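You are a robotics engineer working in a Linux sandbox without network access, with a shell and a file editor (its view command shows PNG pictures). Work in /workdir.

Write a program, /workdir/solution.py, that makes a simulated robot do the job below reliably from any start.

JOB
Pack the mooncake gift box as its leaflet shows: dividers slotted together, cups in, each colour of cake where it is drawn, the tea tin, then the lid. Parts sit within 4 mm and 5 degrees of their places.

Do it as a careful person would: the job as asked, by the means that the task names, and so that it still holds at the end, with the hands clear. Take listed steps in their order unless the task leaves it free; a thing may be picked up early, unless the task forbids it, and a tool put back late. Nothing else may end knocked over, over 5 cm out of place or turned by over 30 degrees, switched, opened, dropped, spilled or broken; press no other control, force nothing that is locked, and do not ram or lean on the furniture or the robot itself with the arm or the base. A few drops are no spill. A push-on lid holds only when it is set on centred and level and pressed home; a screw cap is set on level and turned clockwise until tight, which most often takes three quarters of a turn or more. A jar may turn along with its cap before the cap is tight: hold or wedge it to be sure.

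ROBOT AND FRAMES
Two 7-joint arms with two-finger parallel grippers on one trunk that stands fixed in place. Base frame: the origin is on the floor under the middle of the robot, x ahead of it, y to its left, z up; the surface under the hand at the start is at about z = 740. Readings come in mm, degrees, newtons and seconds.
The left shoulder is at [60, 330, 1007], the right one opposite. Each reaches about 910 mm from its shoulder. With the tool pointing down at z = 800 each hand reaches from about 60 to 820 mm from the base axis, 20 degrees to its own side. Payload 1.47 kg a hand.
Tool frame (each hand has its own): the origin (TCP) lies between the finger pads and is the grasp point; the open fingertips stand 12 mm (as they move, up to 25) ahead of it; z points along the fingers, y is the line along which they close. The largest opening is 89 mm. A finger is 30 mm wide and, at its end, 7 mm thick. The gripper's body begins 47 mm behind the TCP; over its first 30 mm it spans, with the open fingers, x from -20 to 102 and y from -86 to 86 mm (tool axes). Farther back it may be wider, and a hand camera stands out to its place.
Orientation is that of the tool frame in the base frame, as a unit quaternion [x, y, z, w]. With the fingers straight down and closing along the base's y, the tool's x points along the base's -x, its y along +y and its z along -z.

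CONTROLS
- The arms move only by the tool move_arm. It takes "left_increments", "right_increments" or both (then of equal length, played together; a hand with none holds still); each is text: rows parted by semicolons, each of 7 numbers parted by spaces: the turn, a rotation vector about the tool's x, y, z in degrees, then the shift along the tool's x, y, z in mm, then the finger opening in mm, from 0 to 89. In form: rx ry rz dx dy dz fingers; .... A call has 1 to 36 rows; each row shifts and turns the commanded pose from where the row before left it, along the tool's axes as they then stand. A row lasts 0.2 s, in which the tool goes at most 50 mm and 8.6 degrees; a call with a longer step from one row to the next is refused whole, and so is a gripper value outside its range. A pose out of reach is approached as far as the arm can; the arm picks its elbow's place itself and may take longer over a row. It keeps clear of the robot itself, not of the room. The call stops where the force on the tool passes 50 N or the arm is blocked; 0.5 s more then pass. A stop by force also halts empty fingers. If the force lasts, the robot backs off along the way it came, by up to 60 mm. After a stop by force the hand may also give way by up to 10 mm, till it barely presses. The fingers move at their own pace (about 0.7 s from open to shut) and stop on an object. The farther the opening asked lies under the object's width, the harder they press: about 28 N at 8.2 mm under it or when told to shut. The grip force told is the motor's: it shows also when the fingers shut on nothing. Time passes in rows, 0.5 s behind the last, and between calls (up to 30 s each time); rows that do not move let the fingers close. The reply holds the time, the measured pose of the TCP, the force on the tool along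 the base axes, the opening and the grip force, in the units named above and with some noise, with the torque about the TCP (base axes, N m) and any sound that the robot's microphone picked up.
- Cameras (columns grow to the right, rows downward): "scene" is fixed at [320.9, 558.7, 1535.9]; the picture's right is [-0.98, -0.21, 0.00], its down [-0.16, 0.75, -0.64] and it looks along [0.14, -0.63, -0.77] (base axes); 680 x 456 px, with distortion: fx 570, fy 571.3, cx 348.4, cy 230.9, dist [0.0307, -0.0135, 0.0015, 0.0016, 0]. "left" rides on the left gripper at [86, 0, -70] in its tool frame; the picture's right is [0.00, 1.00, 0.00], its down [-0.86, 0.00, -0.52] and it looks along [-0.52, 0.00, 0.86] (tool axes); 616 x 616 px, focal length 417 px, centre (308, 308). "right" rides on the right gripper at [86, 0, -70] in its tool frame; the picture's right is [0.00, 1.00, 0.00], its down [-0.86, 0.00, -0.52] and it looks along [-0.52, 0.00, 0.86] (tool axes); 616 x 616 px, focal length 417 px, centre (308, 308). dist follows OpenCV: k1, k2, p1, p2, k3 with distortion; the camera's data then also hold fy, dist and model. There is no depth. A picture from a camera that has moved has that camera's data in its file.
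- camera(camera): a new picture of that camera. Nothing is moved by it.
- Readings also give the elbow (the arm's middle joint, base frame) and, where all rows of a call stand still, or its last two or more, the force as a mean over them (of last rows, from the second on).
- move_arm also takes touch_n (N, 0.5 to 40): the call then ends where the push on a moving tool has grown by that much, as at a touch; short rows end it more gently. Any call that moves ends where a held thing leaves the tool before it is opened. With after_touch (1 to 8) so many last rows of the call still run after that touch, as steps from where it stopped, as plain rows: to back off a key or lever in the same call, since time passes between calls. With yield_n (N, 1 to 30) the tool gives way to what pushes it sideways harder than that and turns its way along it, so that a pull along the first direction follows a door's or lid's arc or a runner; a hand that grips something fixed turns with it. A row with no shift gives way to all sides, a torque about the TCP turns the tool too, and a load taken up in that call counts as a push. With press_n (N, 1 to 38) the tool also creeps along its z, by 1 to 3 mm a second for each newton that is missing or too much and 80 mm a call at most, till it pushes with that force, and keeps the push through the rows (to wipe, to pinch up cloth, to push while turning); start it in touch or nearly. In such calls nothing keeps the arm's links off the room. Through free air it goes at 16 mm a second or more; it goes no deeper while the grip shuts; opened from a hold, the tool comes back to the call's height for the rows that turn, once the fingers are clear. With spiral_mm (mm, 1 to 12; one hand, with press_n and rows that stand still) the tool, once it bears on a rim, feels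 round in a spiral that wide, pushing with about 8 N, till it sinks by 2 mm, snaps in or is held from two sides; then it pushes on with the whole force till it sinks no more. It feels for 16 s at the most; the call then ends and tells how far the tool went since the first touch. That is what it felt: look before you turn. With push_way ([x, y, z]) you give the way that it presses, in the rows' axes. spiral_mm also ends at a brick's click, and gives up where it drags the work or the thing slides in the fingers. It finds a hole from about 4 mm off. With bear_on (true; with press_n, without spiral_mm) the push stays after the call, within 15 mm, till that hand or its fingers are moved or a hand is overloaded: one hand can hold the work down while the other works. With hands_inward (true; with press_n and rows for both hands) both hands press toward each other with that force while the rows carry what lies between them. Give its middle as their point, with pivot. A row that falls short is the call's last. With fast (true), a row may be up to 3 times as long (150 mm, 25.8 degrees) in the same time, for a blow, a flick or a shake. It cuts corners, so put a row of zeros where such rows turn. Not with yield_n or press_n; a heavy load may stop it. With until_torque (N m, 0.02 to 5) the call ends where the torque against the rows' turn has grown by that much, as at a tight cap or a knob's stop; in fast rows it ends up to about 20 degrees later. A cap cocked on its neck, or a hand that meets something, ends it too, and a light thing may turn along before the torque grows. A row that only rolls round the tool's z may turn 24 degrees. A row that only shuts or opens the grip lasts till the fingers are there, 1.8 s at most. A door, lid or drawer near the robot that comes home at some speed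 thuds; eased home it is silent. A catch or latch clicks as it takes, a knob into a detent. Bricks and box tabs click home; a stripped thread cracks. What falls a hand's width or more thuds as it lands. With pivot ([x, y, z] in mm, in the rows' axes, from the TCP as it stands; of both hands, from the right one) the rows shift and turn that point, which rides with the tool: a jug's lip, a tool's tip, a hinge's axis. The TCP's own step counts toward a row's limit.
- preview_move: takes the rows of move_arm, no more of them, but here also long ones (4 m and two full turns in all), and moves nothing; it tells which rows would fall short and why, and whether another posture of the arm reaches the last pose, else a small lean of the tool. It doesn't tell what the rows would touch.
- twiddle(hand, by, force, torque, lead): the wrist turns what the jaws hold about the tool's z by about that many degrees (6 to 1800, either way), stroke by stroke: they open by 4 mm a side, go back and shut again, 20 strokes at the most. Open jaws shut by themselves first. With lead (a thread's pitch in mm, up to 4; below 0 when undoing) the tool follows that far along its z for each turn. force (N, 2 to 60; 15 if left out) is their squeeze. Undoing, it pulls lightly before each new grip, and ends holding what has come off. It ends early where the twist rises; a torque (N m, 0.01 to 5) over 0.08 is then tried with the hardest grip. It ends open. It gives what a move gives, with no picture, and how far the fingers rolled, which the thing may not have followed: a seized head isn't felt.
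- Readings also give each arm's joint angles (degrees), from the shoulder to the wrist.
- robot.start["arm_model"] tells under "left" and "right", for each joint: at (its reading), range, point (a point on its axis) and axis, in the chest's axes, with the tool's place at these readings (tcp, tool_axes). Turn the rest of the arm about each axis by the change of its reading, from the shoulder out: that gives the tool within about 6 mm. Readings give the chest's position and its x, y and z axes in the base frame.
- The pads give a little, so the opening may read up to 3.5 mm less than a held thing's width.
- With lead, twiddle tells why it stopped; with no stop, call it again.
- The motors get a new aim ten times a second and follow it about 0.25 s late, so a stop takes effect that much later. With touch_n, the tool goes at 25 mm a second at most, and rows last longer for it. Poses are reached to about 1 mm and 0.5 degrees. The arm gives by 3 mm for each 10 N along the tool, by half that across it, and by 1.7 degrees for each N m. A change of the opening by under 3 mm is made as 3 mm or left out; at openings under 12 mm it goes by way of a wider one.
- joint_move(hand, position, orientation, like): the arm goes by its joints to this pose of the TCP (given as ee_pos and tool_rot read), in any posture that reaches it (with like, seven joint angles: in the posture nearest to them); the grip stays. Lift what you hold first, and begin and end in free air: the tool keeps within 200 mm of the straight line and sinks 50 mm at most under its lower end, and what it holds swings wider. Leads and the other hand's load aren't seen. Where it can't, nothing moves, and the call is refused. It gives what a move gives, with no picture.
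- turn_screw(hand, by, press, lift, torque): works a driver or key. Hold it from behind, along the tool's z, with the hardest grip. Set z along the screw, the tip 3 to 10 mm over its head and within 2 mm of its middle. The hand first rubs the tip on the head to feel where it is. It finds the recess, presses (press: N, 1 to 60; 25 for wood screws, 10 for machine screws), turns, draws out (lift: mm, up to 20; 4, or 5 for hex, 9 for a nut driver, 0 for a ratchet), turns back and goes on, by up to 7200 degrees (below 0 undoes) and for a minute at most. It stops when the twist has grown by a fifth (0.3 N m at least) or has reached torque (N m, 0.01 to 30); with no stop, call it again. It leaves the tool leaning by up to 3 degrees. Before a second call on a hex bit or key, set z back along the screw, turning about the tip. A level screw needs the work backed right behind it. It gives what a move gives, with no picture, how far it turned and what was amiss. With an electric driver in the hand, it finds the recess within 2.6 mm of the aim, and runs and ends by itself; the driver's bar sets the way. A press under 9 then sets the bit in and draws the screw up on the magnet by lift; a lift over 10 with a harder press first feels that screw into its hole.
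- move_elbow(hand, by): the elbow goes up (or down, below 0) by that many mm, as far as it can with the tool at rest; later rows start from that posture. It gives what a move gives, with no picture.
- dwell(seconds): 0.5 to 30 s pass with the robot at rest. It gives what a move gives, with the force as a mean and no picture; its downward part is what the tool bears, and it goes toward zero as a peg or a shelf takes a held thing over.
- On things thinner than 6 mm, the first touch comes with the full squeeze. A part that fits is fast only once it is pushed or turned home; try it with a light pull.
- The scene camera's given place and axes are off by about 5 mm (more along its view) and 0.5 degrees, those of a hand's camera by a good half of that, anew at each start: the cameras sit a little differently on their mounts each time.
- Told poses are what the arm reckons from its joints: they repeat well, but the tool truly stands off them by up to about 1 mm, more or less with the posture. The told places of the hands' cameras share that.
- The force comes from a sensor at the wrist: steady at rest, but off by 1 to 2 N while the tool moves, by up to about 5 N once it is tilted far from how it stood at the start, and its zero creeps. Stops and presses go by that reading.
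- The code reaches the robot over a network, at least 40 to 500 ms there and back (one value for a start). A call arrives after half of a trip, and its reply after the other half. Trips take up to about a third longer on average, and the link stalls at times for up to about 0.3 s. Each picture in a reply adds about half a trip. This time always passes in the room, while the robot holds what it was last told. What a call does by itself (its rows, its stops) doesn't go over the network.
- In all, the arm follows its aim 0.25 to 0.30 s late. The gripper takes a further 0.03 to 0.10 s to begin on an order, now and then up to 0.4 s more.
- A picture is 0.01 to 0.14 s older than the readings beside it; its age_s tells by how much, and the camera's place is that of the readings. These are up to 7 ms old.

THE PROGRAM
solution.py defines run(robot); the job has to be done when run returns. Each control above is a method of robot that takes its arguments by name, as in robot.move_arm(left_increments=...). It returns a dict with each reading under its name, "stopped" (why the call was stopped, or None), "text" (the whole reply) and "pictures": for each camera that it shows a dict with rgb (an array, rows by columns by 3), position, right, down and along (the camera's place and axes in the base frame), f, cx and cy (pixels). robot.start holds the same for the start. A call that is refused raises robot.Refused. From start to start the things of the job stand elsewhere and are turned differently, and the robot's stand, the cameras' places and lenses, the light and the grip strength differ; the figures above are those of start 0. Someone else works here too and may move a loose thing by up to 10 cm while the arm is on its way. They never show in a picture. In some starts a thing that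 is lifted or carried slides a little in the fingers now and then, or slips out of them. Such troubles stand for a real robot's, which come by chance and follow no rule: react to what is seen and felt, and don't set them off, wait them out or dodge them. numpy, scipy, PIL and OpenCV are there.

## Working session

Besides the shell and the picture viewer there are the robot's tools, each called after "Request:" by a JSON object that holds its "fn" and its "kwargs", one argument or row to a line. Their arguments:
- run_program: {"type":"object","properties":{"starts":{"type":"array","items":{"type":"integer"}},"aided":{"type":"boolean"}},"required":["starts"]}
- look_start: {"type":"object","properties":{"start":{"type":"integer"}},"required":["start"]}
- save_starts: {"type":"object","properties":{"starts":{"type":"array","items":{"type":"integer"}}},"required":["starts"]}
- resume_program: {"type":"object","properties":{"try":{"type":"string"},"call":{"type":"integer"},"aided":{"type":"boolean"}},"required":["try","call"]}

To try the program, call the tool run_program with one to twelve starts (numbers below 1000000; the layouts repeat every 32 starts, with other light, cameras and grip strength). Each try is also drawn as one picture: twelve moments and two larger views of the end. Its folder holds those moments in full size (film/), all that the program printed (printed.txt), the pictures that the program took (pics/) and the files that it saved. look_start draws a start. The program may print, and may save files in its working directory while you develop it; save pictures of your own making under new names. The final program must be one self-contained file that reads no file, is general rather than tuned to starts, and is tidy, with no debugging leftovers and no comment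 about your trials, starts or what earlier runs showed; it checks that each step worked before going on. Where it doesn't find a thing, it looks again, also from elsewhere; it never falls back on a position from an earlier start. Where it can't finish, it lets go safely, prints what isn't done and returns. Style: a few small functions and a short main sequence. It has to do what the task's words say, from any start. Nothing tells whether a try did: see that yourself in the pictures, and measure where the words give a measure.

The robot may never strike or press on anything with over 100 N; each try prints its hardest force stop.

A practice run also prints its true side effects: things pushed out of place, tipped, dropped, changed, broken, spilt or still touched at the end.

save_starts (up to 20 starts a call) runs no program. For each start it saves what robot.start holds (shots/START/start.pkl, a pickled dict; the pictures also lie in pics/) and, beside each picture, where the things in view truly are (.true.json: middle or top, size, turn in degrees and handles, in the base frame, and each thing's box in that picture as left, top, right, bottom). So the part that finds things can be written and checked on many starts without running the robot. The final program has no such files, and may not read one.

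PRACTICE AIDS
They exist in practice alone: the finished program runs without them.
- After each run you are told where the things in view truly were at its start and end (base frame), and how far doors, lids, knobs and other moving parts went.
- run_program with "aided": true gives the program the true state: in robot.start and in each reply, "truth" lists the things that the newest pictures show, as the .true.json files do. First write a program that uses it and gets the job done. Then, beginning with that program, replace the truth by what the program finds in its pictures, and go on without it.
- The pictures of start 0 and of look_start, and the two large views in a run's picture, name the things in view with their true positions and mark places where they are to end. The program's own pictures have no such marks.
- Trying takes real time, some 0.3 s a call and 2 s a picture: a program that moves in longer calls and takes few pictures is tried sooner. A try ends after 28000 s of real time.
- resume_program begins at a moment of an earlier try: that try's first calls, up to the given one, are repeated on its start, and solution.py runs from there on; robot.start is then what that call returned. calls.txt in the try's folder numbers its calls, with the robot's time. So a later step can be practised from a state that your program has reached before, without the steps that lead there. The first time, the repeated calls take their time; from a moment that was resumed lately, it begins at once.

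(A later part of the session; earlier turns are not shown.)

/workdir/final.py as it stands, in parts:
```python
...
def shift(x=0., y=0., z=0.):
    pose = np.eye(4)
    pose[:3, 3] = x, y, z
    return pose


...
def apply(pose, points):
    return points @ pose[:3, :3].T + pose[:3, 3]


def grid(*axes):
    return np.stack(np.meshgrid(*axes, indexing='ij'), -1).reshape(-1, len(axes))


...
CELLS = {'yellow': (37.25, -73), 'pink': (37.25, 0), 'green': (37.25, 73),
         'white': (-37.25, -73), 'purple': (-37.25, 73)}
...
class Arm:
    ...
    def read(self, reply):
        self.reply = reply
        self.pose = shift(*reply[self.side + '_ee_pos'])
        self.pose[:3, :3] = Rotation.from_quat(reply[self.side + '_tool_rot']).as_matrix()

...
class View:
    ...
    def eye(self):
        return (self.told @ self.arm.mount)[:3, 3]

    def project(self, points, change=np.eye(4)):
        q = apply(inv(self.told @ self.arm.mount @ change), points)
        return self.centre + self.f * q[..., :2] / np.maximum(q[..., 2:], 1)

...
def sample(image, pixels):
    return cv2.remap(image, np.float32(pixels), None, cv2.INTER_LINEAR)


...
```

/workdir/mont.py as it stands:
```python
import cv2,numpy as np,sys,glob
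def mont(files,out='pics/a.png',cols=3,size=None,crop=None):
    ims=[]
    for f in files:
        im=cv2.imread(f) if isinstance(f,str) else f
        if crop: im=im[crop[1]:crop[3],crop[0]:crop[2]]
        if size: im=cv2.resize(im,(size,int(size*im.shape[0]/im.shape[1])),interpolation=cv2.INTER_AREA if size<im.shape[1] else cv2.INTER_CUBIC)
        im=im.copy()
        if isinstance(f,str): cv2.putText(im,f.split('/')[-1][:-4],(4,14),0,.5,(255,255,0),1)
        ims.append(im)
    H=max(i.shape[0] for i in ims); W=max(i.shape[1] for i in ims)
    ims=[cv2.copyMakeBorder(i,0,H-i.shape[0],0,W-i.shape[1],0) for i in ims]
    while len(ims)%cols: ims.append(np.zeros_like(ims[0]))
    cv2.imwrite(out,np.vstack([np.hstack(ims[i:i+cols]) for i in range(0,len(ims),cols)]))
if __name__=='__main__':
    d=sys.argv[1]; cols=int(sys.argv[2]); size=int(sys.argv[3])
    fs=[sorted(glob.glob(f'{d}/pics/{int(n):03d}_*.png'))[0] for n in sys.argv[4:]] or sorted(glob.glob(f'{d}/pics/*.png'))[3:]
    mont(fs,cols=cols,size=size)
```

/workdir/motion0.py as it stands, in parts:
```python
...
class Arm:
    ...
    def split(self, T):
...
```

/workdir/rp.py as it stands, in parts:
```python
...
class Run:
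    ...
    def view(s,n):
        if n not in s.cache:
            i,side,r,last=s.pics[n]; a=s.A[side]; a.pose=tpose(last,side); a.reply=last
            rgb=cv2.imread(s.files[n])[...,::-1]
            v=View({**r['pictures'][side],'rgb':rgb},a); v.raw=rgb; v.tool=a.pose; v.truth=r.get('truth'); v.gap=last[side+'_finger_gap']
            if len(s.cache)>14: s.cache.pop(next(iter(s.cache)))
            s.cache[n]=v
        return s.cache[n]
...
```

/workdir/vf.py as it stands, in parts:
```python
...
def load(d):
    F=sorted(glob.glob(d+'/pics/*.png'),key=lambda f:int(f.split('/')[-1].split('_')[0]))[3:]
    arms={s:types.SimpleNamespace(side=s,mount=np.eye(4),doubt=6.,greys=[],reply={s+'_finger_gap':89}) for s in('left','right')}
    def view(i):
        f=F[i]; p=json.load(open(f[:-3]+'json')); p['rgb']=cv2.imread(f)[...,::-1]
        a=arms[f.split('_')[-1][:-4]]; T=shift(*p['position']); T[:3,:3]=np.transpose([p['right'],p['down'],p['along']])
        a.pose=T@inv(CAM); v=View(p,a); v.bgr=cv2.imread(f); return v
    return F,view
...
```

```bash
cd /workdir && cat core3.py tail.py
```

```text
# ---------------------------------------------------------------- the job

NUDGES = ((0, 0), (1.3, 0), (-1.3, 0), (0, 1.6), (0, -1.6), (2.6, 0), (-2.6, 0),
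          (1.6, 1.8), (-1.6, -1.8), (1.6, -1.8), (-1.6, 1.8))


class Packer:
    def __init__(self, robot):
        self.arms, self.bench = [Arm(robot, 'left'), Arm(robot, 'right')], Bench()
        self.box_measurer = None
        self.lookouts = cycle(((580, 350, 90), (510, 370, 105), (620, 300, 75)))

    def views(self, arm, poses):
        """Pictures from these poses, with the other arm out of the way."""
        self.arms[arm is self.arms[0]].park()
        views = []
        for pose in poses:
            arm.travel(pose, gap=89)
            views.append(arm.look())
        return views

    def survey(self):
        """Looks the table over, each time from other places, and finds what isn't packed yet."""
        bench, views, (x, z, yaw) = self.bench, [], next(self.lookouts)
        for arm, spots in zip(self.arms, (((x + 20, 200), (x - 100, 430)), ((x, -250), (x, -480)))):
            arm.park()
            views += self.views(arm, [shift(*xy, TABLE + z) @ turn(z=-yaw * arm.sign) @ DOWN for xy in spots])
        if bench.board.pose is None:
            bench.find(bench.board, views)
        bench.update([bench.lid], views)
        if bench.box_is_open():
            bench.find(bench.box, views)
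            for arm in self.arms[::-1]:
                self.measure_box(arm)
        bench.update([part for part in bench.parts if not part.packed], views)

    def measure_box(self, arm):
        """Measures the box from three sides; at first from two heights, which tells how the camera is mounted."""
        box = self.bench.box
        heights, mount = ((False, True), (9, 9, 9, .9, .9, .9)) if arm.doubt else ((False,), ())
        views = self.views(arm, [viewpoint(self.bench, arm, box, box.pose @ turn(z=side * arm.sign) @ DOWN, low)
                                 for side in (270, 180, 90) for low in heights])
        for _ in heights:
            found = fit(box, box.pose, views, (10, 10, 0, 0, 0, 5, *mount))
            if found.weakest < .4:
                raise Trouble('the box is not where it was')
            self.bench.put(box, found.pose)
            arm.mount, arm.doubt, self.box_measurer = arm.mount @ found.mount, 0, arm

    def measure(self, thing, views):
        if not self.bench.track(thing, views):
            raise Trouble(f'the {thing.name} is not where it was thought to be')

    def approach(self, part):
        """Measures a part from close by until the hand stands above it as the plan asks."""
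        plan = plan_step(self.bench, self.arms, part)
        for _ in range(3):
            arm, above = plan.arm, way_up(plan.start, plan.hold)[1]
            if arm is not self.box_measurer and self.bench.box_is_open():
                self.measure_box(arm)
            self.measure(part, self.views(arm, [viewpoint(self.bench, arm, part, above), above]))
            plan = plan_step(self.bench, self.arms, part)
            if plan.arm is arm and arm.effort(above, way_up(plan.start, plan.hold)[1]) < .3:
                return plan
        raise Trouble(f'found no steady way to take the {part.name}')

    def come_down(self, part, plan):
        arm, grasp, (clear, above) = plan.arm, plan.start @ plan.hold, way_up(plan.start, plan.hold)
        arm.travel(above, gap=plan.gap)
        if arm.move(clear, grasp, step=5, touch_n=4):
            arm.settle(grasp)
        if norm((arm.pose - grasp)[:3, 3]) > 5:
            arm.move(clear, above)
            raise Trouble(f'the hand met something on its way to the {part.name}')

    def take(self, arm, part):
        """Shuts the fingers in one go: small changes of their opening overshoot, which would dent a cake."""
        for gap in part.kind.gaps[1], max(part.kind.gaps[1] - 4, 0):
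            arm.grip(gap)
            if self.holding(arm, part):
                return
        raise Trouble(f'the fingers missed the {part.name}')

    def holding(self, arm, part):
        """As far as the readings tell; they don't show a cup, which is held from inside."""
        return part.kind is CUP or arm.reply[arm.side + '_grasp_force'] > 1.2 < arm.reply[arm.side + '_finger_gap']

    def check_hold(self, part, plan):
        """Looks that the box is still there, and how the part now sits in the fingers."""
        arm, box = plan.arm, self.bench.box
        view, expected = arm.look(), arm.pose @ inv(plan.hold)
        held = fit(part, expected, [view], part.kind.play)
        if not self.holding(arm, part) or part.small and held.score < .3:
            raise Trouble(f'the {part.name} is not in the hand')
        if box.covers(plan.end[:3, 3]) and part.kind is not LID:
            below = fit(box, box.pose, [view], (4, 4, 0, 0, 0, 1))
            if below.weakest < .15 or norm((below.pose - box.pose)[:3, 3]) > 4:
                raise Trouble('the box is not where it was')
        unmoved = part.small and norm((held.pose - expected)[:3, 3]) < 3.5
        return plan.hold if unmoved or held.score < .4 else inv(held.pose) @ arm.pose

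    def lower(self, arm, part, end, hold):
        """Lowers a part by feel; if it catches on an edge, it is tried a little to the side."""
        entry = shift(z=self.bench.box.pose[2, 3] + 36 + part.half[2] - end[2, 3])
        slack = 16 if part.kind in DIVIDERS else 7  # a divider may have slid down unseen
        for nudge in NUDGES:
            down = end @ shift(*nudge) @ hold
            arm.move(entry @ down, step=10)
            arm.settle(down)
            if arm.move(down, step=2.5, touch_n=3) or arm.pose[2, 3] < down[2, 3] + slack:
                if part.small:
                    arm.settle(end @ hold)
                part.pose = arm.pose @ inv(hold)
                return
            arm.move(entry @ down, step=10)
        raise Trouble(f'the {part.name} does not go down')

    def carry(self, part, plan):
        """Moves a part; if that goes wrong while it is held, it is put back."""
        arm = plan.arm
        try:
            self.take(arm, part)
            arm.move(*way_up(plan.start, plan.hold), step=10)
            arm.travel(way_up(plan.end, plan.hold)[1], step=25)
            self.lower(arm, part, plan.end, self.check_hold(part, plan))
        except Trouble as trouble:
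            if self.holding(arm, part) and 'left the tool' not in str(trouble):
                arm.travel(way_up(plan.start, plan.hold)[1], step=25)
                arm.move(way_up(plan.start, plan.hold)[0], plan.start @ plan.hold, step=2.5, touch_n=3)
            raise
        finally:
            arm.grip(part.kind.gaps[2])
            arm.move(*way_up(arm.aim @ inv(plan.hold), plan.hold), step=15)

    def transfer(self, part):
        """One move of a part, and a look at where it and the box are then."""
        bench, plan = self.bench, self.approach(part)
        if bench.in_place(part):
            return
        self.come_down(part, plan)
        self.carry(part, plan)
        arm = plan.arm
        views = self.views(arm, [arm.aim, viewpoint(bench, arm, part, arm.aim)])
        if bench.box_is_open():
            self.measure_box(arm)
        self.measure(part, views)

    def pack(self, part):
        """Works on a part until it is seen in its place; after any trouble the table is looked over anew."""
        unsure = not part.seen
        for attempt in range(8):
            try:
                if unsure:
                    self.survey()
                if part.pose is None:
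                    raise Trouble(f'the {part.name} was not found')
                if not self.bench.in_place(part):
                    self.transfer(part)
                part.packed, unsure = self.bench.in_place(part, 2.5 if attempt < 2 else 3.7), False
            except Trouble as trouble:
                print(f'{part.name}: {trouble}')
                unsure = True
            if part.packed:
                part.pose = self.bench.goal(part)
                break
        return part.packed


def run(robot):
    packer = Packer(robot)
    if not all(packer.pack(part) for part in packer.bench.parts):
        print('Not done:', ', '.join(part.name for part in packer.bench.parts if not part.packed))
    for arm in packer.arms:
        with suppress(Trouble):
            arm.park()


# ================================================================ development logging (not part of the final file)
import pickle, sys, time, traceback
np.set_printoptions(suppress=True, precision=1, linewidth=220)
LOG, REC, STATE = open('log.txt', 'w'), [], dict(truth=[], last=[], t=0, pics=0, calls=0)
NAMES = {BOX.size: 'mooncake box', LID.size: 'mooncake box lid', LONG.size: 'long divider', SHORT.size: 'short divider',
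         CUP.size: 'cake cup', CAKE.size: 'mooncake', TIN.size: 'tea tin'}


def log(*a):
    LOG.write(f"[{STATE['calls']} p{STATE['pics'] + 2} {STATE['t']:.0f}s] " + ' '.join(map(str, a)) + '\n')
    LOG.flush()


def versus(thing, pose):
    tilt, yaw = tilt_and_yaw(pose)
    text = f'{pose[:3, 3]} tilt {norm(tilt):.0f}'
    same = [t for t in STATE['truth'] if t['name'] == NAMES.get(thing.kind.size)]
    if same:
        p = (pose @ shift(z=12.5 * (thing.kind is LID)))[:3, 3]
        t = min(same, key=lambda t: norm(p - t['centre']))
        text += f" ERR {p - t['centre']} truetilt {t['tilt']}" + (f" dyaw {(yaw - t['yaw'] + 45) % 90 - 45:.1f}" if thing.kind.symmetry >= 90 else '')
    return text


class Spy:
    def __init__(self, robot):
        self.robot, self.start, self.Refused = robot, robot.start, robot.Refused
        self.keep('start', {}, robot.start)

    def keep(self, name, args, r):
        REC.append((name, args, {**r, 'pictures': {c: {k: v for k, v in p.items() if k != 'rgb'} for c, p in r.get('pictures', {}).items()}}))

    def __getattr__(self, name):
        def call(**args):
            STATE['calls'] += 1
            r = getattr(self.robot, name)(**args)
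            STATE['dt'] = r.get('t', STATE['t']) - STATE['t']
            STATE['t'] = r.get('t', STATE['t'])
            for line in r['text'].split('\n'):
                if not line.startswith(('left', 'right', 'chest', 't:', 'stopped in', 'taken')):
                    log('   said:', line[:200])
            self.keep(name, args, r)
            if name == 'camera':
                STATE['pics'] += 1
                STATE['truth'] = (r.get('truth') or []) + [t for t in STATE['last'] if STATE['t'] - t['when'] < 8]
                STATE['last'] = [{**t, 'when': STATE['t']} for t in r.get('truth') or []]
            if r.get('stopped'):
                side = 'left' if 'left_increments' in args else 'right'
                log('   stop:', r['stopped'], r[side + '_ee_pos'], r[side + '_contact_force'])
            return r
        return call


def wrap(owner, name, after):
    old = getattr(owner, name) if owner else globals()[name]

    def new(*a, **k):
        r = old(*a, **k)
        after(r, *a, **k)
        return r
    setattr(owner, name, new) if owner else globals().__setitem__(name, new)


def fitted(r, thing, guess, views, spread, screens=()):
    if spread[:6] == thing.kind.play:
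        d = inv(guess) @ r.pose
        log(f'  held {thing.name} {r.score:.2f} moved', d[:3, 3], angles(d), versus(thing, r.pose), '| guess', versus(thing, guess))
    if tuple(spread) == (4, 4, 0, 0, 0, 1):
        log(f'  hoverbox {r.score:.2f}/{r.weakest:.2f}', versus(thing, r.pose))
    if tuple(spread) == (10, 10, 0, 0, 0, 5):
        log(f'  rebox {r.score:.2f}/{r.weakest:.2f}', (r.pose - guess)[:2, 3], versus(thing, r.pose))
    if len(spread) == 12:
        log(f'  calib {r.score:.2f}/{r.weakest:.2f}', str(r.mount[:3, 3].round(2).tolist()).replace(',', ''), str(angles(r.mount).round(3).tolist()).replace(',', ''), versus(thing, r.pose))


def noted(self, *a):
    Exception.__init__(self, *a)
    log('TROUBLE', *a)


Trouble.__init__ = noted
wrap(None, 'fit', fitted)
wrap(Bench, 'best_fit', lambda r, *a: STATE.update(fit=r))
wrap(Bench, 'track', lambda r, b, t, v: log(f"  track {t.name} {r} {STATE['fit'].score:.2f}/{STATE['fit'].newest:.2f}/{STATE['fit'].weakest:.2f}", versus(t, STATE['fit'].pose),
                                            *(['togoal', (inv(b.goal(t)) @ t.pose)[:3, 3]] if t.goal is not None and b.box.covers(t.pose[:3, 3]) else [])))
wrap(Bench, 'search', lambda r, b, t, v: log(f'  search {t.name}', 'NOT FOUND' if not t.seen else t.pose[:3, 3], '' if not t.seen else f'{norm(tilt_and_yaw(t.pose)[0]):.0f}'))
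wrap(Packer, 'approach', lambda p, s, t: log(f'PLAN {t.name} {p.arm.side} lean {norm(tilt_and_yaw(p.hold @ DOWN)[0]):.0f}', np.array(p.arm.posture(p.start @ p.hold)), np.array(p.arm.posture(p.end @ p.hold)), 'to', p.end[:3, 3]))
wrap(Arm, 'grip', lambda r, a, *g: log(f"  grip {g[-1]} ({STATE['dt']:.1f}s):", a.reply[a.side + '_finger_gap'], a.reply[a.side + '_grasp_force'], a.pose[:3, 3], a.reply[a.side + '_contact_force'], a.reply[a.side + '_joint angles']))
wrap(Packer, 'pack', lambda r, s, t: log('PACKED' if r else 'GAVE UP', t.name))
real_run = run


def run(robot):
    t0 = time.process_time()
    try:
        real_run(Spy(robot))
    except BaseException:
        log(traceback.format_exc())
        print(traceback.format_exc()[-600:])
    finally:
        log('END cpu', time.process_time() - t0)
        pickle.dump(REC, open('rec.pkl', 'wb'))
```

```bash
cd /workdir && ls && ls -d */ | head -20 && ls runs 2>/dev/null | tail -30; cat ed.py sh.py rp.py; cat vf.py
```

```text
__pycache__
b1.py
b10.py
b11.py
b12.py
b13.py
b14.py
b15.py
b2.py
b2a.py
b2b.py
b3.py
b4.py
b5.py
b6.py
b7.py
b8.py
b9.py
ba.py
c1.py
c2.py
cal0.py
col0.py
col1.py
col2.py
core.py
core2.py
core2_v1.py
core2_v2.py
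core2_v3.py
core3.py
core3_v2.py
core3_v3.py
core_v1.py
core_v2.py
core_v3.py
d1.py
d2.py
d3.py
d4.py
data0.py
ds.py
e1.py
e2.py
e3.py
ed.py
ev.py
fake.py
final.py
final_v1.py
g1.py
g2.py
griptest.py
gt2.py
gt3.py
gt4.py
gt5.py
hist.py
leaf0.py
lg.py
lib0.py
mk.sh
mont.py
motion0.py
o1.txt
o2.txt
o3.txt
o35.txt
o36.txt
o4.txt
o62.txt
o78.txt
oA.txt
oB.txt
pics
rp.py
rr.py
runs
sh.py
shots
solution.py
st.py
st2.py
start0
t1.py
t10.py
t11.py
t12.py
t2.py
t3.py
t4.py
t5.py
t6.py
t7.py
t8.py
t9.py
tab.py
tab2.py
tail.py
v1.py
v2.py
v3.py
v4.py
var62.py
var78.py
varA.py
varB.py
vf.py
vision0.py
vision1.py
x1.py
x2.py
x3.py
x4.py
x5.py
x6.py
x7.py
__pycache__/
pics/
runs/
shots/
start0/
025_start56
025_start59
025_start63
026_start1
026_start56
026_start63
027_start1
027_start60
028_start1
028_start56
029_start1
029_start65
030_start1
030_start56
031_start1000
031_start1001
031_start1002
031_start1003
031_start1004
031_start1005
031_start1006
031_start1007
031_start1008
031_start1009
031_start1010
031_start1011
032_start1004
032_start1005
032_start1006
033_start1004
def edit(f,*pairs):
    s=open(f).read()
    for a,b in zip(pairs[::2],pairs[1::2]):
        assert s.count(a)==1,(s.count(a),a)
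        s=s.replace(a,b)
    open(f,'w').write(s)
"""sh.py size cols RUN:pic ...  raw pictures"""
import sys,glob
from mont import *
ims=[]
for a in sys.argv[3:]:
    r,ns=a.split(':'); F=sorted(glob.glob(f'runs/{r}/pics/*.png'),key=lambda f:int(f.split('/')[-1].split('_')[0]))
    for n in ns.split(','):
        im=np.uint8(255*(cv2.imread(F[int(n)])/255.)**.75); cv2.putText(im,f'{r} p{n}',(4,22),0,.8,(255,255,0),2); ims.append(im)
mont(ims,cols=int(sys.argv[2]),size=int(sys.argv[1]))
"""Rebuilds the views of a recorded run."""
import pickle,glob,sys,time,re
exec(open('core.py').read()+open('core2.py').read()+open('core3.py').read())
from mont import mont
np.set_printoptions(suppress=True,precision=1,linewidth=200)
class FA:
    def __init__(s,side): s.side=side; s.mount=np.eye(4); s.doubt=0.; s.greys=[]
def tpose(r,side):
    P=shift(*r[side+'_ee_pos']); P[:3,:3]=Rotation.from_quat(r[side+'_tool_rot']).as_matrix(); return P
class Run:
    def __init__(s,name):
        s.name=name; s.rec=pickle.load(open(f'runs/{name}/rec.pkl','rb')); s.A={k:FA(k) for k in ('left','right')}; s.pics={}; s.cache={}
        n=2; last=s.rec[0][2]
        for i,(nm,a,r) in enumerate(s.rec):
            if nm=='camera': n+=1; s.pics[n]=(i,a['camera'],r,last)
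            else: last=r
        s.files=sorted(glob.glob(f'runs/{name}/pics/*.png'),key=lambda f:int(f.split('/')[-1].split('_')[0]))
        s.log=open(f'runs/{name}/log.txt').read()
        for side,ns in (('left',(3,4)),('right',(5,6))):
            for n in ns: s.view(n)
        for m in re.finditer(r'p(\d+) \d+s\]   calib \S+ \[(.*?)\] \[(.*?)\]',s.log):
            a=s.A[s.pics[int(m[1])][1]]; a.mount=a.mount@shift(*map(float,m[2].split()))@turn(*map(float,m[3].split()))
    def view(s,n):
        if n not in s.cache:
            i,side,r,last=s.pics[n]; a=s.A[side]; a.pose=tpose(last,side); a.reply=last
            rgb=cv2.imread(s.files[n])[...,::-1]
            v=View({**r['pictures'][side],'rgb':rgb},a); v.raw=rgb; v.tool=a.pose; v.truth=r.get('truth'); v.gap=last[side+'_finger_gap']
            if len(s.cache)>14: s.cache.pop(next(iter(s.cache)))
            s.cache[n]=v
        return s.cache[n]
def draw(v,thing,pose,reach=None,screens=(),gamma=.6):
    im=np.uint8(255*(v.raw[...,::-1]/255.)**gamma).copy()
    im[(v.free>0)!=(cv2.erode(v.free,np.ones((3,3)))>0)]=(255,0,255)
    if thing is not None:
        e=edges(thing,pose,v,np.eye(4),reach or 10,screens)
        for p,q,t,w in zip(v.project(apply(pose,e.points)),e.pixels,e.trust,e.weight):
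            cv2.circle(im,tuple(np.int32(p*16)),24,(0,255,255) if w else (128,128,128),-1,16,4)
            if t>.05: cv2.circle(im,tuple(np.int32(q*16)),24,(0,int(100+155*t),0),-1,16,4)
    return im
def tp(t,kind=None): return shift(*t['centre'])@turn(z=t['yaw'])
import os
exec(os.environ.get('PATCH',''))
"""vf.py RUNGLOB: measures the packed box in the last open-box pictures of (unaided) runs; sheet -> pics/a.png"""
import sys,glob,json,types
from final import *
from mont import mont
np.set_printoptions(suppress=True,precision=1,linewidth=200)
CAM=np.eye(4); CAM[:3,:3]=np.transpose([[0,1,0],[-.8552,0,-.5183],[-.5183,0,.8552]]); CAM[:3,3]=86,0,-70
def load(d):
    F=sorted(glob.glob(d+'/pics/*.png'),key=lambda f:int(f.split('/')[-1].split('_')[0]))[3:]
    arms={s:types.SimpleNamespace(side=s,mount=np.eye(4),doubt=6.,greys=[],reply={s+'_finger_gap':89}) for s in('left','right')}
    def view(i):
        f=F[i]; p=json.load(open(f[:-3]+'json')); p['rgb']=cv2.imread(f)[...,::-1]
        a=arms[f.split('_')[-1][:-4]]; T=shift(*p['position']); T[:3,:3]=np.transpose([p['right'],p['down'],p['along']])
        a.pose=T@inv(CAM); v=View(p,a); v.bgr=cv2.imread(f); return v
    return F,view
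def check(d):
    F,view=load(d); b=Bench(); V=[view(i) for i in range(4)]
    b.find(b.board,V); b.update([b.lid],V); b.find(b.box,V)
    for k in (4,10):
        V=[view(i) for i in range(k,k+6)]; a=V[0].arm
        for _ in 0,1:
            f=fit(b.box,b.box.pose,V,(10,10,0,0,0,5,9,9,9,.9,.9,.9)); b.put(b.box,f.pose); a.mount,a.doubt=a.mount@f.mount,0
    first=b.box.pose; L=[view(i) for i in range(len(F)-16,len(F))]
    good=[]
    for v in L[:-3]:
        px=v.project(apply(first,b.box.points))
        if px.min()>5 and px.max()<610 and v.eye()[2]>1020: good.append(v)
    good=good[-6:]
    b.put(b.box,fit(b.box,first,good,(10,10,0,0,0,5)).pose)
    for p in b.parts[:-1]: p.pose=b.goal(p); p.seen=True
    res=[]
    for p in b.parts[:-1]:
        f=b.best_fit(p,p.pose,good); m=inv(b.goal(p))@f.pose; t,y=tilt_and_yaw(m)
        res.append((p.name,f.score,norm(m[:3,3]*([0,1,1] if p.kind in DIVIDERS else 1)),norm(t),abs((y+45)%90-45)*(p.kind.symmetry>=90)))
    b.lid.pose=b.goal(b.lid); f=b.best_fit(b.lid,b.lid.pose,L[-2:]); m=inv(b.goal(b.lid))@f.pose; t,y=tilt_and_yaw(m)
    res.append(('lid',f.score,norm(m[:3,3]),norm(t),abs(y)))
    R=np.array([r[1:] for r in res])
    print(d[5:],len(good),'box',b.box.pose[:2,3],'div',R[:3,1].max().round(1),'cups',R[3:8,1].max().round(1),'cakes',R[8:13,1].max().round(1),'tin',R[13,1].round(1),'lid',R[14,1].round(1),
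          'tilt',R[:,2].max().round(1),'yaw',R[:,3].max().round(1),'minscore',R[:3,0].min().round(2),R[3:8,0].min().round(2),R[8:,0].min().round(2),flush=True)
    for r in res:
        if r[2]>3.5 or r[3]>4 or r[4]>4: print('    !!',r[0],np.array(r[1:]).round(2))
    v=min(good,key=lambda v:norm(v.eye()[:2]-b.box.pose[:2,3]))
    xs,ys=np.arange(95,-95,-.55),np.arange(125,-125,-.55)
    im=np.uint8(255*(sample(v.bgr,v.project(apply(b.box.pose,grid(xs,ys,[16]).reshape(len(xs),len(ys),3))))/255.)**.7)
    cv2.putText(im,d.split('start')[1],(4,20),0,.7,(255,255,0),2); return im
ims=[check(d) for p in sys.argv[1].split(',') for d in sorted(glob.glob('runs/'+p))]
ims+=[ims[0]*0]*(-len(ims)%4)
cv2.imwrite('pics/a.png',np.vstack([np.hstack(ims[i:i+4]) for i in range(0,len(ims),4)]))
```

```bash
cd /workdir && ls runs/031_start1006 && cat runs/031_start1006/printed.txt && cut -c1-160 runs/031_start1006/calls.txt | sed -n '1,12p' && wc -l runs/031_start1006/calls.txt && ls runs/031_start1006/pics | wc -l; grep -n "PLAN cup\|track cup\|TROUBLE" runs/032_start1006/log.txt | head -40
```

```text
calls.txt
film
film.png
pics
printed.txt
solution.py
cup for the purple cake: found no steady way to take the cup for the purple cake
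cup for the purple cake: found no steady way to take the cup for the purple cake
cup for the purple cake: found no steady way to take the cup for the purple cake
cup for the purple cake: found no steady way to take the cup for the purple cake
cup for the purple cake: found no steady way to take the cup for the purple cake
1 5.1 s joint_move
2 10.3 s joint_move
3 12.9 s move_arm
4 13.2 s camera
5 15.8 s move_arm
6 16.1 s camera
7 17.4 s joint_move
8 19.6 s move_arm
9 19.9 s camera
10 22.1 s move_arm
11 22.4 s camera
12 37.9 s move_arm
710 runs/031_start1006/calls.txt
474
50:[132 p29 233s] TROUBLE the short divider does not go down
59:[160 p39 291s]   track cup for the yellow cake True 0.85/0.00/0.74 [691.9  30.4 761. ] tilt 0 ERR [0.9 0.4 0. ] truetilt 0 dyaw 0.6
60:[160 p39 291s]   track cup for the pink cake True 0.83/0.88/0.73 [708.6 -61.5 761. ] tilt 0 ERR [ 1.6 -0.5  0. ] truetilt 0 dyaw -0.4
61:[160 p39 291s]   track cup for the green cake True 0.95/0.94/0.90 [ 687.2 -245.   761. ] tilt 0 ERR [1.2 0.  0. ] truetilt 0 dyaw -0.0
62:[160 p39 291s]   track cup for the white cake True 0.70/0.87/0.78 [ 730.7 -346.5  759.4] tilt 19 ERR [1.7 0.5 0.4] truetilt 18 dyaw -1.3
63:[160 p39 291s]   track cup for the purple cake True 0.80/0.94/0.76 [ 670.5 -148.5  761. ] tilt 0 ERR [0.5 0.5 0. ] truetilt 0 dyaw -0.8
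89:[220 p57 404s]   track cup for the yellow cake True 0.73/0.76/0.65 [691.4  30.1 761. ] tilt 0 ERR [0.4 0.1 0. ] truetilt 0 dyaw 0.3
90:[220 p57 404s] PLAN cup for the yellow cake left lean 0 [-25.4 199.6 623.4] [-38.5 213.3 576.4] to [570.3 -75.4 765. ]
96:[246 p63 448s]   track cup for the yellow cake True 0.80/0.82/0.78 [570.4 -75.7 765. ] tilt 0 ERR [ 0.4 -0.7  0. ] truetilt 0 dyaw 0.8 togoal [ 0.1 -0.4  0. ]
99:[257 p68 468s]   track cup for the pink cake True 0.81/0.81/0.76 [707.8 -61.5 761. ] tilt 0 ERR [ 0.8 -0.5  0. ] truetilt 0 dyaw -0.5
100:[257 p68 468s] PLAN cup for the pink cake right lean 7 [ 22.4 183.2 593.1] [ 34.3 140.2 511.2] to [577.1  -2.5 765. ]
106:[282 p74 509s]   track cup for the pink cake True 0.91/0.91/0.87 [576.5  -2.9 765. ] tilt 0 ERR [0.5 0.1 0. ] truetilt 0 dyaw 0.0 togoal [-0.5 -0.4  0. ]
108:[286 p76 514s]   track cup for the green cake True 0.88/0.88/0.85 [ 686.8 -245.5  761. ] tilt 0 ERR [ 0.8 -0.5  0. ] truetilt 0 dyaw 0.2
109:[286 p76 514s] PLAN cup for the green cake right lean 0 [  7.7 284.5 557. ] [ 37.4 317.2 583.9] to [583.9  70.1 765. ]
115:[309 p82 561s]   track cup for the green cake True 0.88/0.89/0.82 [583.4  69.9 765. ] tilt 0 ERR [ 0.4 -0.1  0. ] truetilt 0 dyaw 0.5 togoal [-0.5 -0.2  0. ]
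117:[313 p84 567s]   track cup for the white cake True 0.76/0.78/0.67 [ 728.9 -347.3  762.7] tilt 22 ERR [-0.1 -0.3  3.7] truetilt 18 dyaw 0.5
118:[317 p86 576s]   track cup for the white cake True 0.76/0.73/0.65 [ 729.7 -346.6  760. ] tilt 19 ERR [0.7 0.4 1. ] truetilt 18 dyaw -1.0
119:[321 p88 584s]   track cup for the white cake True 0.74/0.77/0.61 [ 729.  -347.2  762.2] tilt 21 ERR [-0.  -0.2  3.2] truetilt 18 dyaw -0.2
120:[321 p88 584s] PLAN cup for the white cake right lean 30 [  0.7 339.8 560.8] [ 42.3 312.2 337.5] to [495.9 -68.2 765. ]
127:[351 p94 637s]   track cup for the white cake True 0.91/0.92/0.88 [495.7 -68.8 765. ] tilt 0 ERR [0.7 0.2 0. ] truetilt 0 dyaw -0.1 togoal [-0.3 -0.5  0. ]
129:[355 p96 642s]   track cup for the purple cake True 0.83/0.82/0.81 [ 670.6 -148.9  761. ] tilt 0 ERR [0.6 0.1 0. ] truetilt 0 dyaw -0.3
130:[355 p96 642s] PLAN cup for the purple cake right lean 0 [ 16.5 247.2 561.4] [ 42.1 132.4 531.4] to [509.8  77.  765. ]
136:[375 p102 683s]   track cup for the purple cake True 0.83/0.81/0.82 [510.5  76.8 765. ] tilt 0 ERR [ 0.5 -0.2  0. ] truetilt 0 dyaw 0.5 togoal [ 0.7 -0.2  0. ]
```

```bash
cd /workdir && cat fake.py; cat mont.py
```

```text
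def faked():
    old, done = Packer.approach, set()

    def approach(self, part):
        bench, i = self.bench, self.bench.parts.index(part)
        if i in done:
            return old(self, part)
        done.add(i)
        rng = np.random.default_rng(int(abs(bench.board.pose[0, 3])) * 100 + i)
        mode = rng.integers(4)
        a, d = rng.uniform(0, 6.28), rng.uniform(25, 100)
        move = shift(d * np.cos(a), d * np.sin(a))
        log('FAKE', part.name, ['none', 'before look', 'after look', 'box'][mode], move[:2, 3])
        if mode == 1:
            part.pose = move @ part.pose
        plan = old(self, part)
        if mode == 2:
            part.pose = move @ part.pose
            plan = plan._replace(start=move @ plan.start)
        if mode == 3:
            if bench.box.covers(plan.end[:3, 3]):
                plan = plan._replace(end=move @ plan.end)
            bench.put(bench.box, move @ bench.box.pose)
        return plan
    Packer.approach = approach


faked()
import cv2,numpy as np,sys,glob
def mont(files,out='pics/a.png',cols=3,size=None,crop=None):
    ims=[]
    for f in files:
        im=cv2.imread(f) if isinstance(f,str) else f
        if crop: im=im[crop[1]:crop[3],crop[0]:crop[2]]
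        if size: im=cv2.resize(im,(size,int(size*im.shape[0]/im.shape[1])),interpolation=cv2.INTER_AREA if size<im.shape[1] else cv2.INTER_CUBIC)
        im=im.copy()
        if isinstance(f,str): cv2.putText(im,f.split('/')[-1][:-4],(4,14),0,.5,(255,255,0),1)
        ims.append(im)
    H=max(i.shape[0] for i in ims); W=max(i.shape[1] for i in ims)
    ims=[cv2.copyMakeBorder(i,0,H-i.shape[0],0,W-i.shape[1],0) for i in ims]
    while len(ims)%cols: ims.append(np.zeros_like(ims[0]))
    cv2.imwrite(out,np.vstack([np.hstack(ims[i:i+cols]) for i in range(0,len(ims),cols)]))
if __name__=='__main__':
    d=sys.argv[1]; cols=int(sys.argv[2]); size=int(sys.argv[3])
    fs=[sorted(glob.glob(f'{d}/pics/{int(n):03d}_*.png'))[0] for n in sys.argv[4:]] or sorted(glob.glob(f'{d}/pics/*.png'))[3:]
    mont(fs,cols=cols,size=size)
```

```bash
cd /workdir && cat > k1.py <<'E'
from rp import *
import sys
runs=sorted(d.split('/')[1] for d in glob.glob('runs/*/rec.pkl'))
print(len(runs)); 
for r in runs:
    L=open(f'runs/{r}/log.txt').read()
    n=len(re.findall(r'PLAN \w+ cake',L))
    if n: print(r,n,end='; ')
E
python3 k1.py; ls runs/031_start1005/pics/*.png | wc -l; cat runs/031_start1005/printed.txt; df -h /workdir | tail -1
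```

```text
68
011_start0 8; 011_start11 11; 011_start2 14; 012_start1 10; 012_start11 6; 012_start3 6; 012_start6 5; 012_start7 6; 012_start8 6; 013_start1 10; 013_start13 5; 013_start4 3; 013_start5 6; 013_start8 8; 019_start1 6; 019_start10 5; 019_start23 5; 019_start4 7; 019_start9 5; 021_start4 9; 021_start44 5; 021_start46 5; 021_start47 5; 021_start48 5; 021_start49 5; 021_start50 5; 021_start51 7; 022_start51 7; 022_start52 5; 022_start53 5; 022_start54 5; 022_start56 5; 022_start57 5; 022_start58 5; 023_start59 5; 023_start60 5; 023_start61 5; 023_start62 5; 023_start63 7; 023_start66 7; 023_start67 6; 023_start69 5; 023_start70 5; 023_start71 6; 023_start72 6; 023_start75 6; 024_start73 9; 024_start74 8; 024_start77 6; 024_start87 10; 032_start1004 5; 032_start1005 6; 032_start1006 5; 194
purple cake: stopped in row 1 (right hand): the held thing left the tool; the commanded pose is now the measured one
purple cake: found no steady way to take the purple cake
/dev/vda        252G  6.9G   75G   9% /
```

```bash
cd /workdir && cat > k2.py <<'E'
from rp import *
from multiprocessing import Pool
runs=sorted(d.split('/')[1] for d in glob.glob('runs/0[23][1-4]*/rec.pkl'))
def do(r):
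    try: R=Run(r)
    except Exception as e: return []
    out=[]
    for m in re.finditer(r'p(\d+) \d+s\]   track (\w+) cake True \S+ \[(.*?)\] tilt 0 .*\n.*PLAN \w+ cake',R.log):
        n=int(m[1]); P=shift(*map(float,m[3].split()))
        for k in (n-1,n):
            v=R.view(k); xs=np.arange(26,-26,-.4)
            g=apply(P,grid(xs,xs,[15.5]).reshape(len(xs),len(xs),3)); px=v.project(g)
            out.append((r,k,m[2],sample(np.ascontiguousarray(v.raw),px),sample(v.tone,px),sample(v.free,px),norm(v.eye()-P[:3,3])))
    return out
with Pool(2) as p: D=sum(p.map(do,runs),[])
pickle.dump(D,open('/tmp/cakes.pkl','wb')); print(len(D))
ims=[]
for c in CELLS:
    S=[d for d in D if d[2]==c]; 
    for i in np.linspace(0,len(S)//2-1,6).astype(int): ims+=[S[2*i][3][...,::-1],S[2*i+1][3][...,::-1]]
mont(ims,cols=12)
E
time python3 k2.py
```

```text
306
real	0m9.158s
user	0m13.790s
sys	0m1.169s
```

View /workdir/pics/a.png

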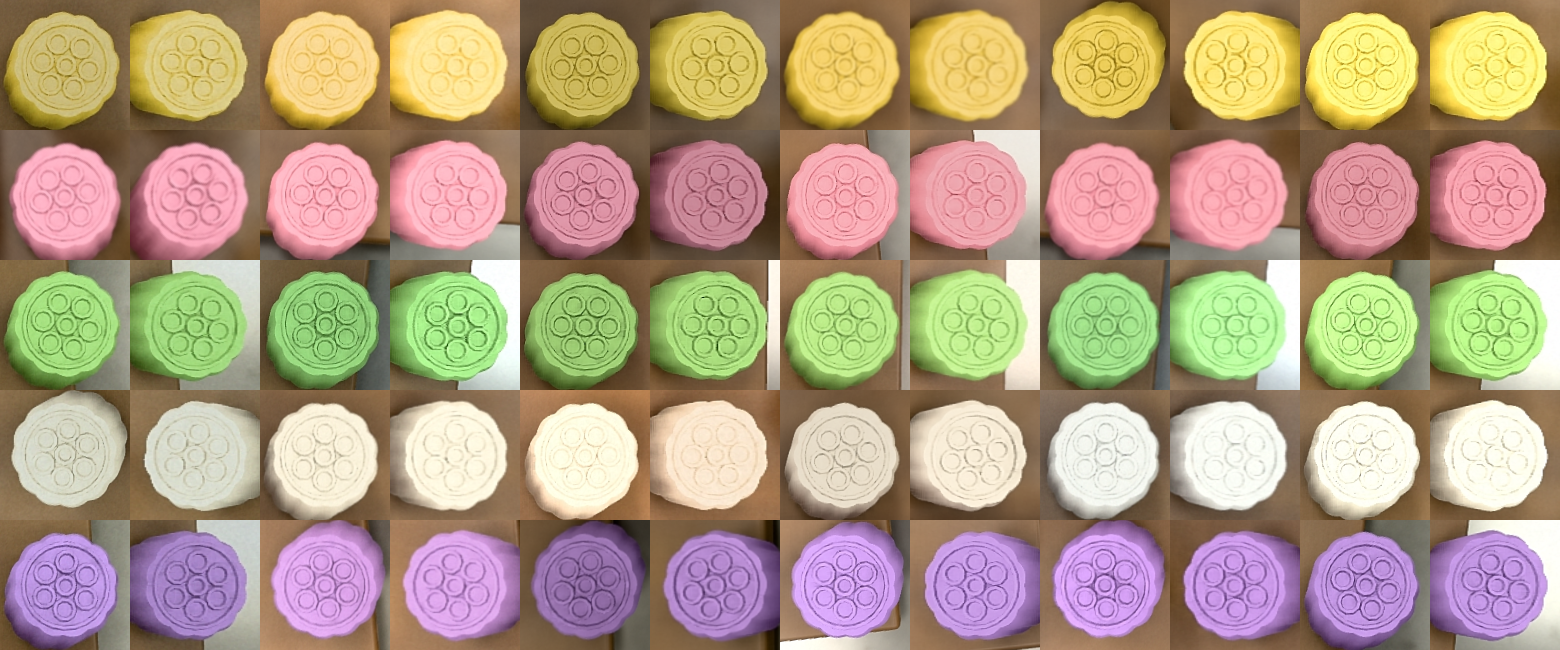

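```bash
cd /workdir && python3 sh.py 260 6 031_start1005:$(seq -s, 146 175)
```

```text
(no output)
```

View /workdir/pics/a.png

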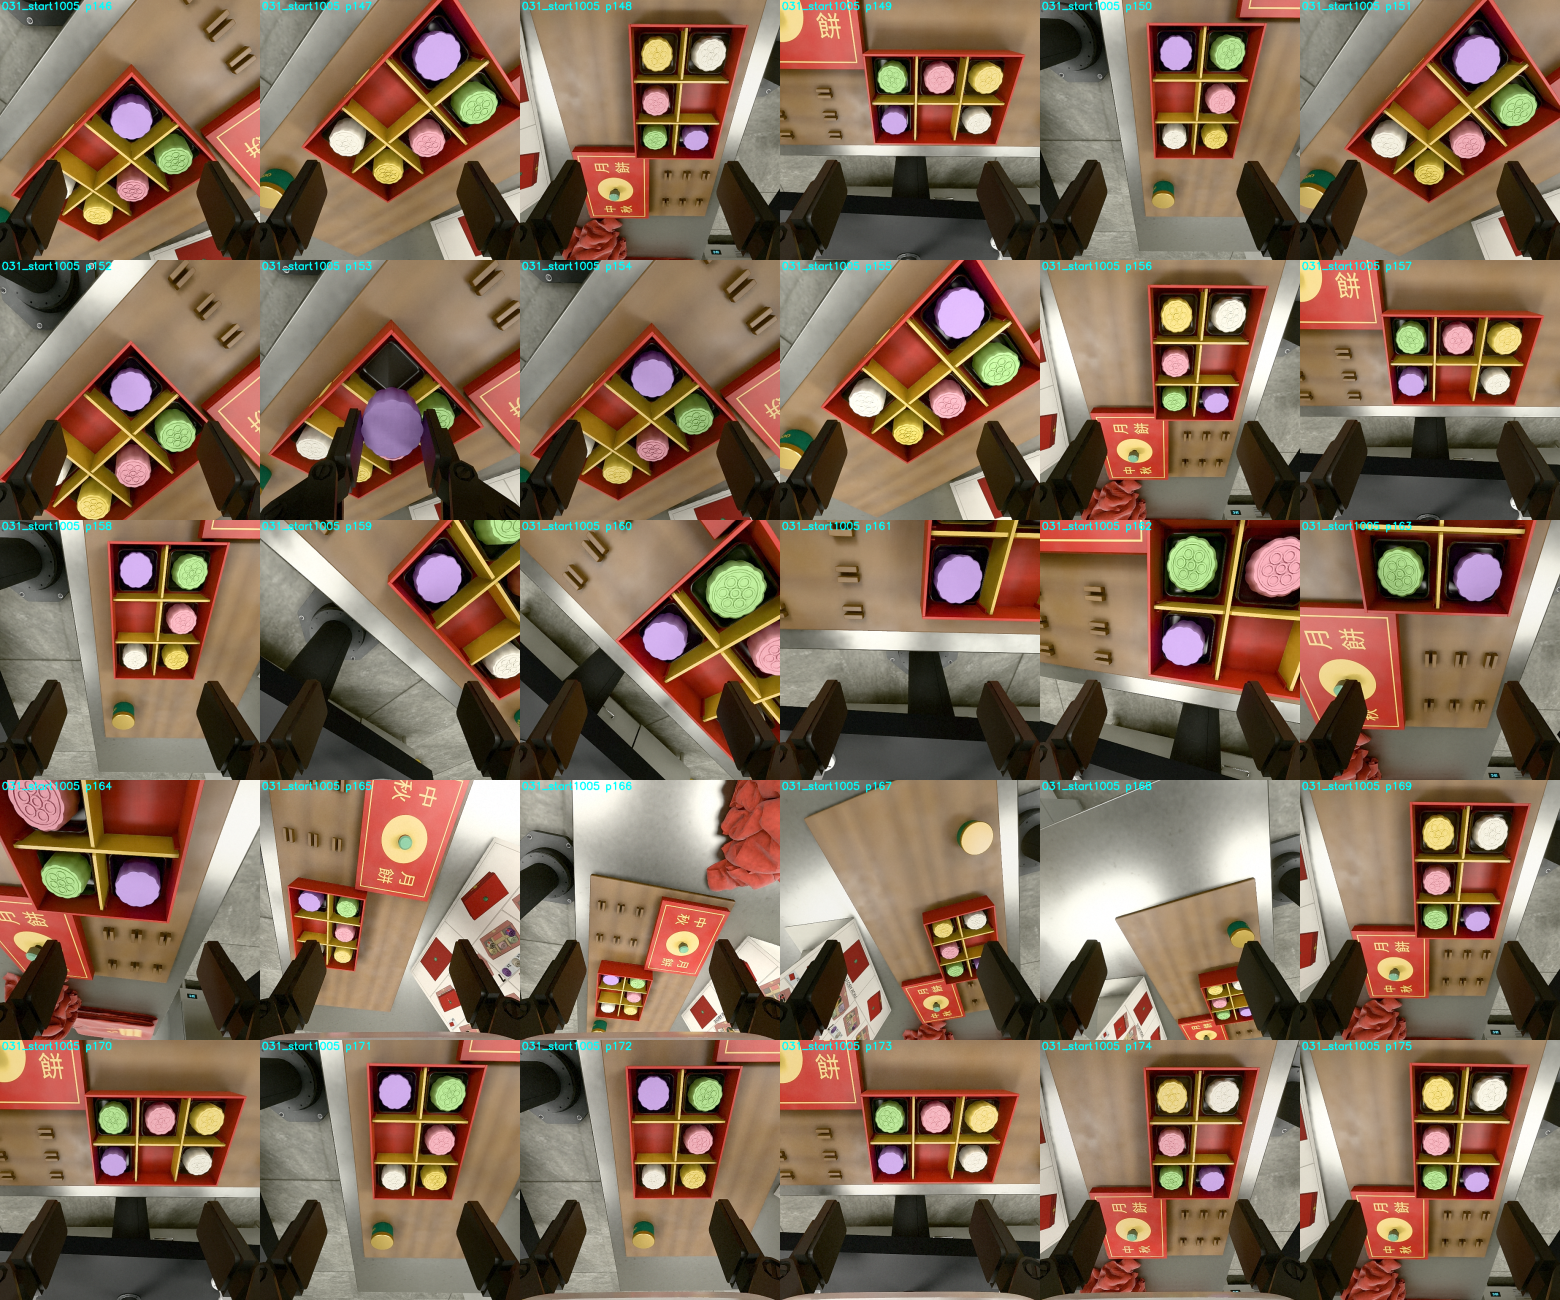

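```bash
cd /workdir && cat > k3.py <<'E'
from rp import *
from multiprocessing import Pool
runs=sorted(d.split('/')[1] for d in glob.glob('runs/0[123][1-49]*/rec.pkl') if d[5:8]>='019')
def patches(views,P,h):
    xs=np.arange(-14,14,.5); g=apply(P,grid(xs,xs,[h]).reshape(len(xs),len(xs),3))
    return [sample(v.tone,v.project(g)).mean(2) for v in views],[sample(v.free,v.project(g)).min() for v in views]
def do(r):
    try: R=Run(r)
    except Exception as e: return []
    out=[]
    for m in re.finditer(r'p(\d+) \d+s\]   track (\w+) (cake|tin) True \S+ \[(.*?)\] tilt 0 .*\n.*PLAN \w+ (cake|tin)',R.log):
        n=int(m[1]); P=shift(*map(float,m[4].split()))
        out.append((r,n,m[2],*patches([R.view(n-1),R.view(n)],P,20.5 if m[3]=='tin' else 15.5)))
    return out
with Pool(2) as p: D=sum(p.map(do,runs),[])
pickle.dump(D,open('/tmp/cakes.pkl','wb')); print(len(D))
E
python3 k3.py; cat > k4.py <<'E'
from rp import *
D=pickle.load(open('/tmp/cakes.pkl','rb'))
np.set_printoptions(precision=3)
for sg in (1,1.5,2):
  print('sigma',sg)
  for c in list(CELLS)+['tea']:
    R=[]
    for d in D:
        if d[2]!=c: continue
        a,b=[ndimage.gaussian_laplace(p,sg) for p in d[3]]
        R.append((cv2.matchTemplate(a,b[6:-6,6:-6],cv2.TM_CCOEFF_NORMED).max(),a[4:-4,4:-4].std(),b[4:-4,4:-4].std(),min(d[4])))
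    R=np.array(R); print(c,len(R),'ncc',np.sort(R[:,0])[[0,1,2,len(R)//2,-3,-2,-1]],'std',np.sort(R[:,1:3].max(1))[[0,1,len(R)//2,-2,-1]],R[:,3].min())
E
python3 k4.py
```

```text
213
sigma 1
yellow 42 ncc [0.596 0.616 0.636 0.707 0.774 0.779 0.791] std [0.142 0.159 0.248 0.381 0.419] 1.0
pink 24 ncc [0.642 0.657 0.663 0.725 0.772 0.778 0.803] std [0.16  0.175 0.226 0.344 0.428] 1.0
green 42 ncc [0.592 0.618 0.621 0.733 0.801 0.809 0.812] std [0.241 0.25  0.367 0.474 0.481] 1.0
white 36 ncc [0.508 0.565 0.569 0.643 0.731 0.774 0.848] std [0.094 0.094 0.178 0.279 0.305] 1.0
purple 31 ncc [0.656 0.66  0.68  0.74  0.787 0.794 0.796] std [0.239 0.27  0.368 0.455 0.476] 1.0
tea 38 ncc [0.075 0.087 0.088 0.11  0.136 0.141 0.146] std [0.01  0.01  0.017 0.032 0.04 ] 1.0
sigma 1.5
yellow 42 ncc [0.55  0.558 0.587 0.673 0.752 0.754 0.762] std [0.066 0.069 0.102 0.149 0.159] 1.0
pink 24 ncc [0.547 0.571 0.573 0.674 0.745 0.746 0.792] std [0.068 0.077 0.097 0.133 0.16 ] 1.0
green 42 ncc [0.477 0.579 0.605 0.7   0.785 0.787 0.794] std [0.105 0.117 0.15  0.185 0.201] 1.0
white 36 ncc [0.474 0.476 0.502 0.6   0.699 0.742 0.877] std [0.041 0.042 0.072 0.114 0.123] 1.0
purple 31 ncc [0.638 0.643 0.645 0.704 0.758 0.763 0.771] std [0.107 0.112 0.153 0.187 0.195] 1.0
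tea 38 ncc [0.089 0.09  0.101 0.134 0.183 0.2   0.21 ] std [0.005 0.005 0.008 0.015 0.017] 1.0
sigma 2
yellow 42 ncc [0.494 0.528 0.529 0.666 0.731 0.733 0.747] std [0.035 0.036 0.052 0.075 0.077] 1.0
pink 24 ncc [0.453 0.529 0.533 0.638 0.693 0.718 0.749] std [0.034 0.037 0.045 0.065 0.077] 1.0
green 42 ncc [0.45  0.479 0.564 0.642 0.779 0.786 0.789] std [0.055 0.058 0.073 0.089 0.099] 1.0
white 36 ncc [0.426 0.438 0.447 0.589 0.689 0.706 0.882] std [0.021 0.021 0.036 0.058 0.059] 1.0
purple 31 ncc [0.577 0.58  0.58  0.665 0.721 0.726 0.738] std [0.057 0.059 0.074 0.093 0.095] 1.0
tea 38 ncc [0.094 0.105 0.107 0.154 0.231 0.241 0.259] std [0.003 0.003 0.004 0.008 0.008] 1.0
```

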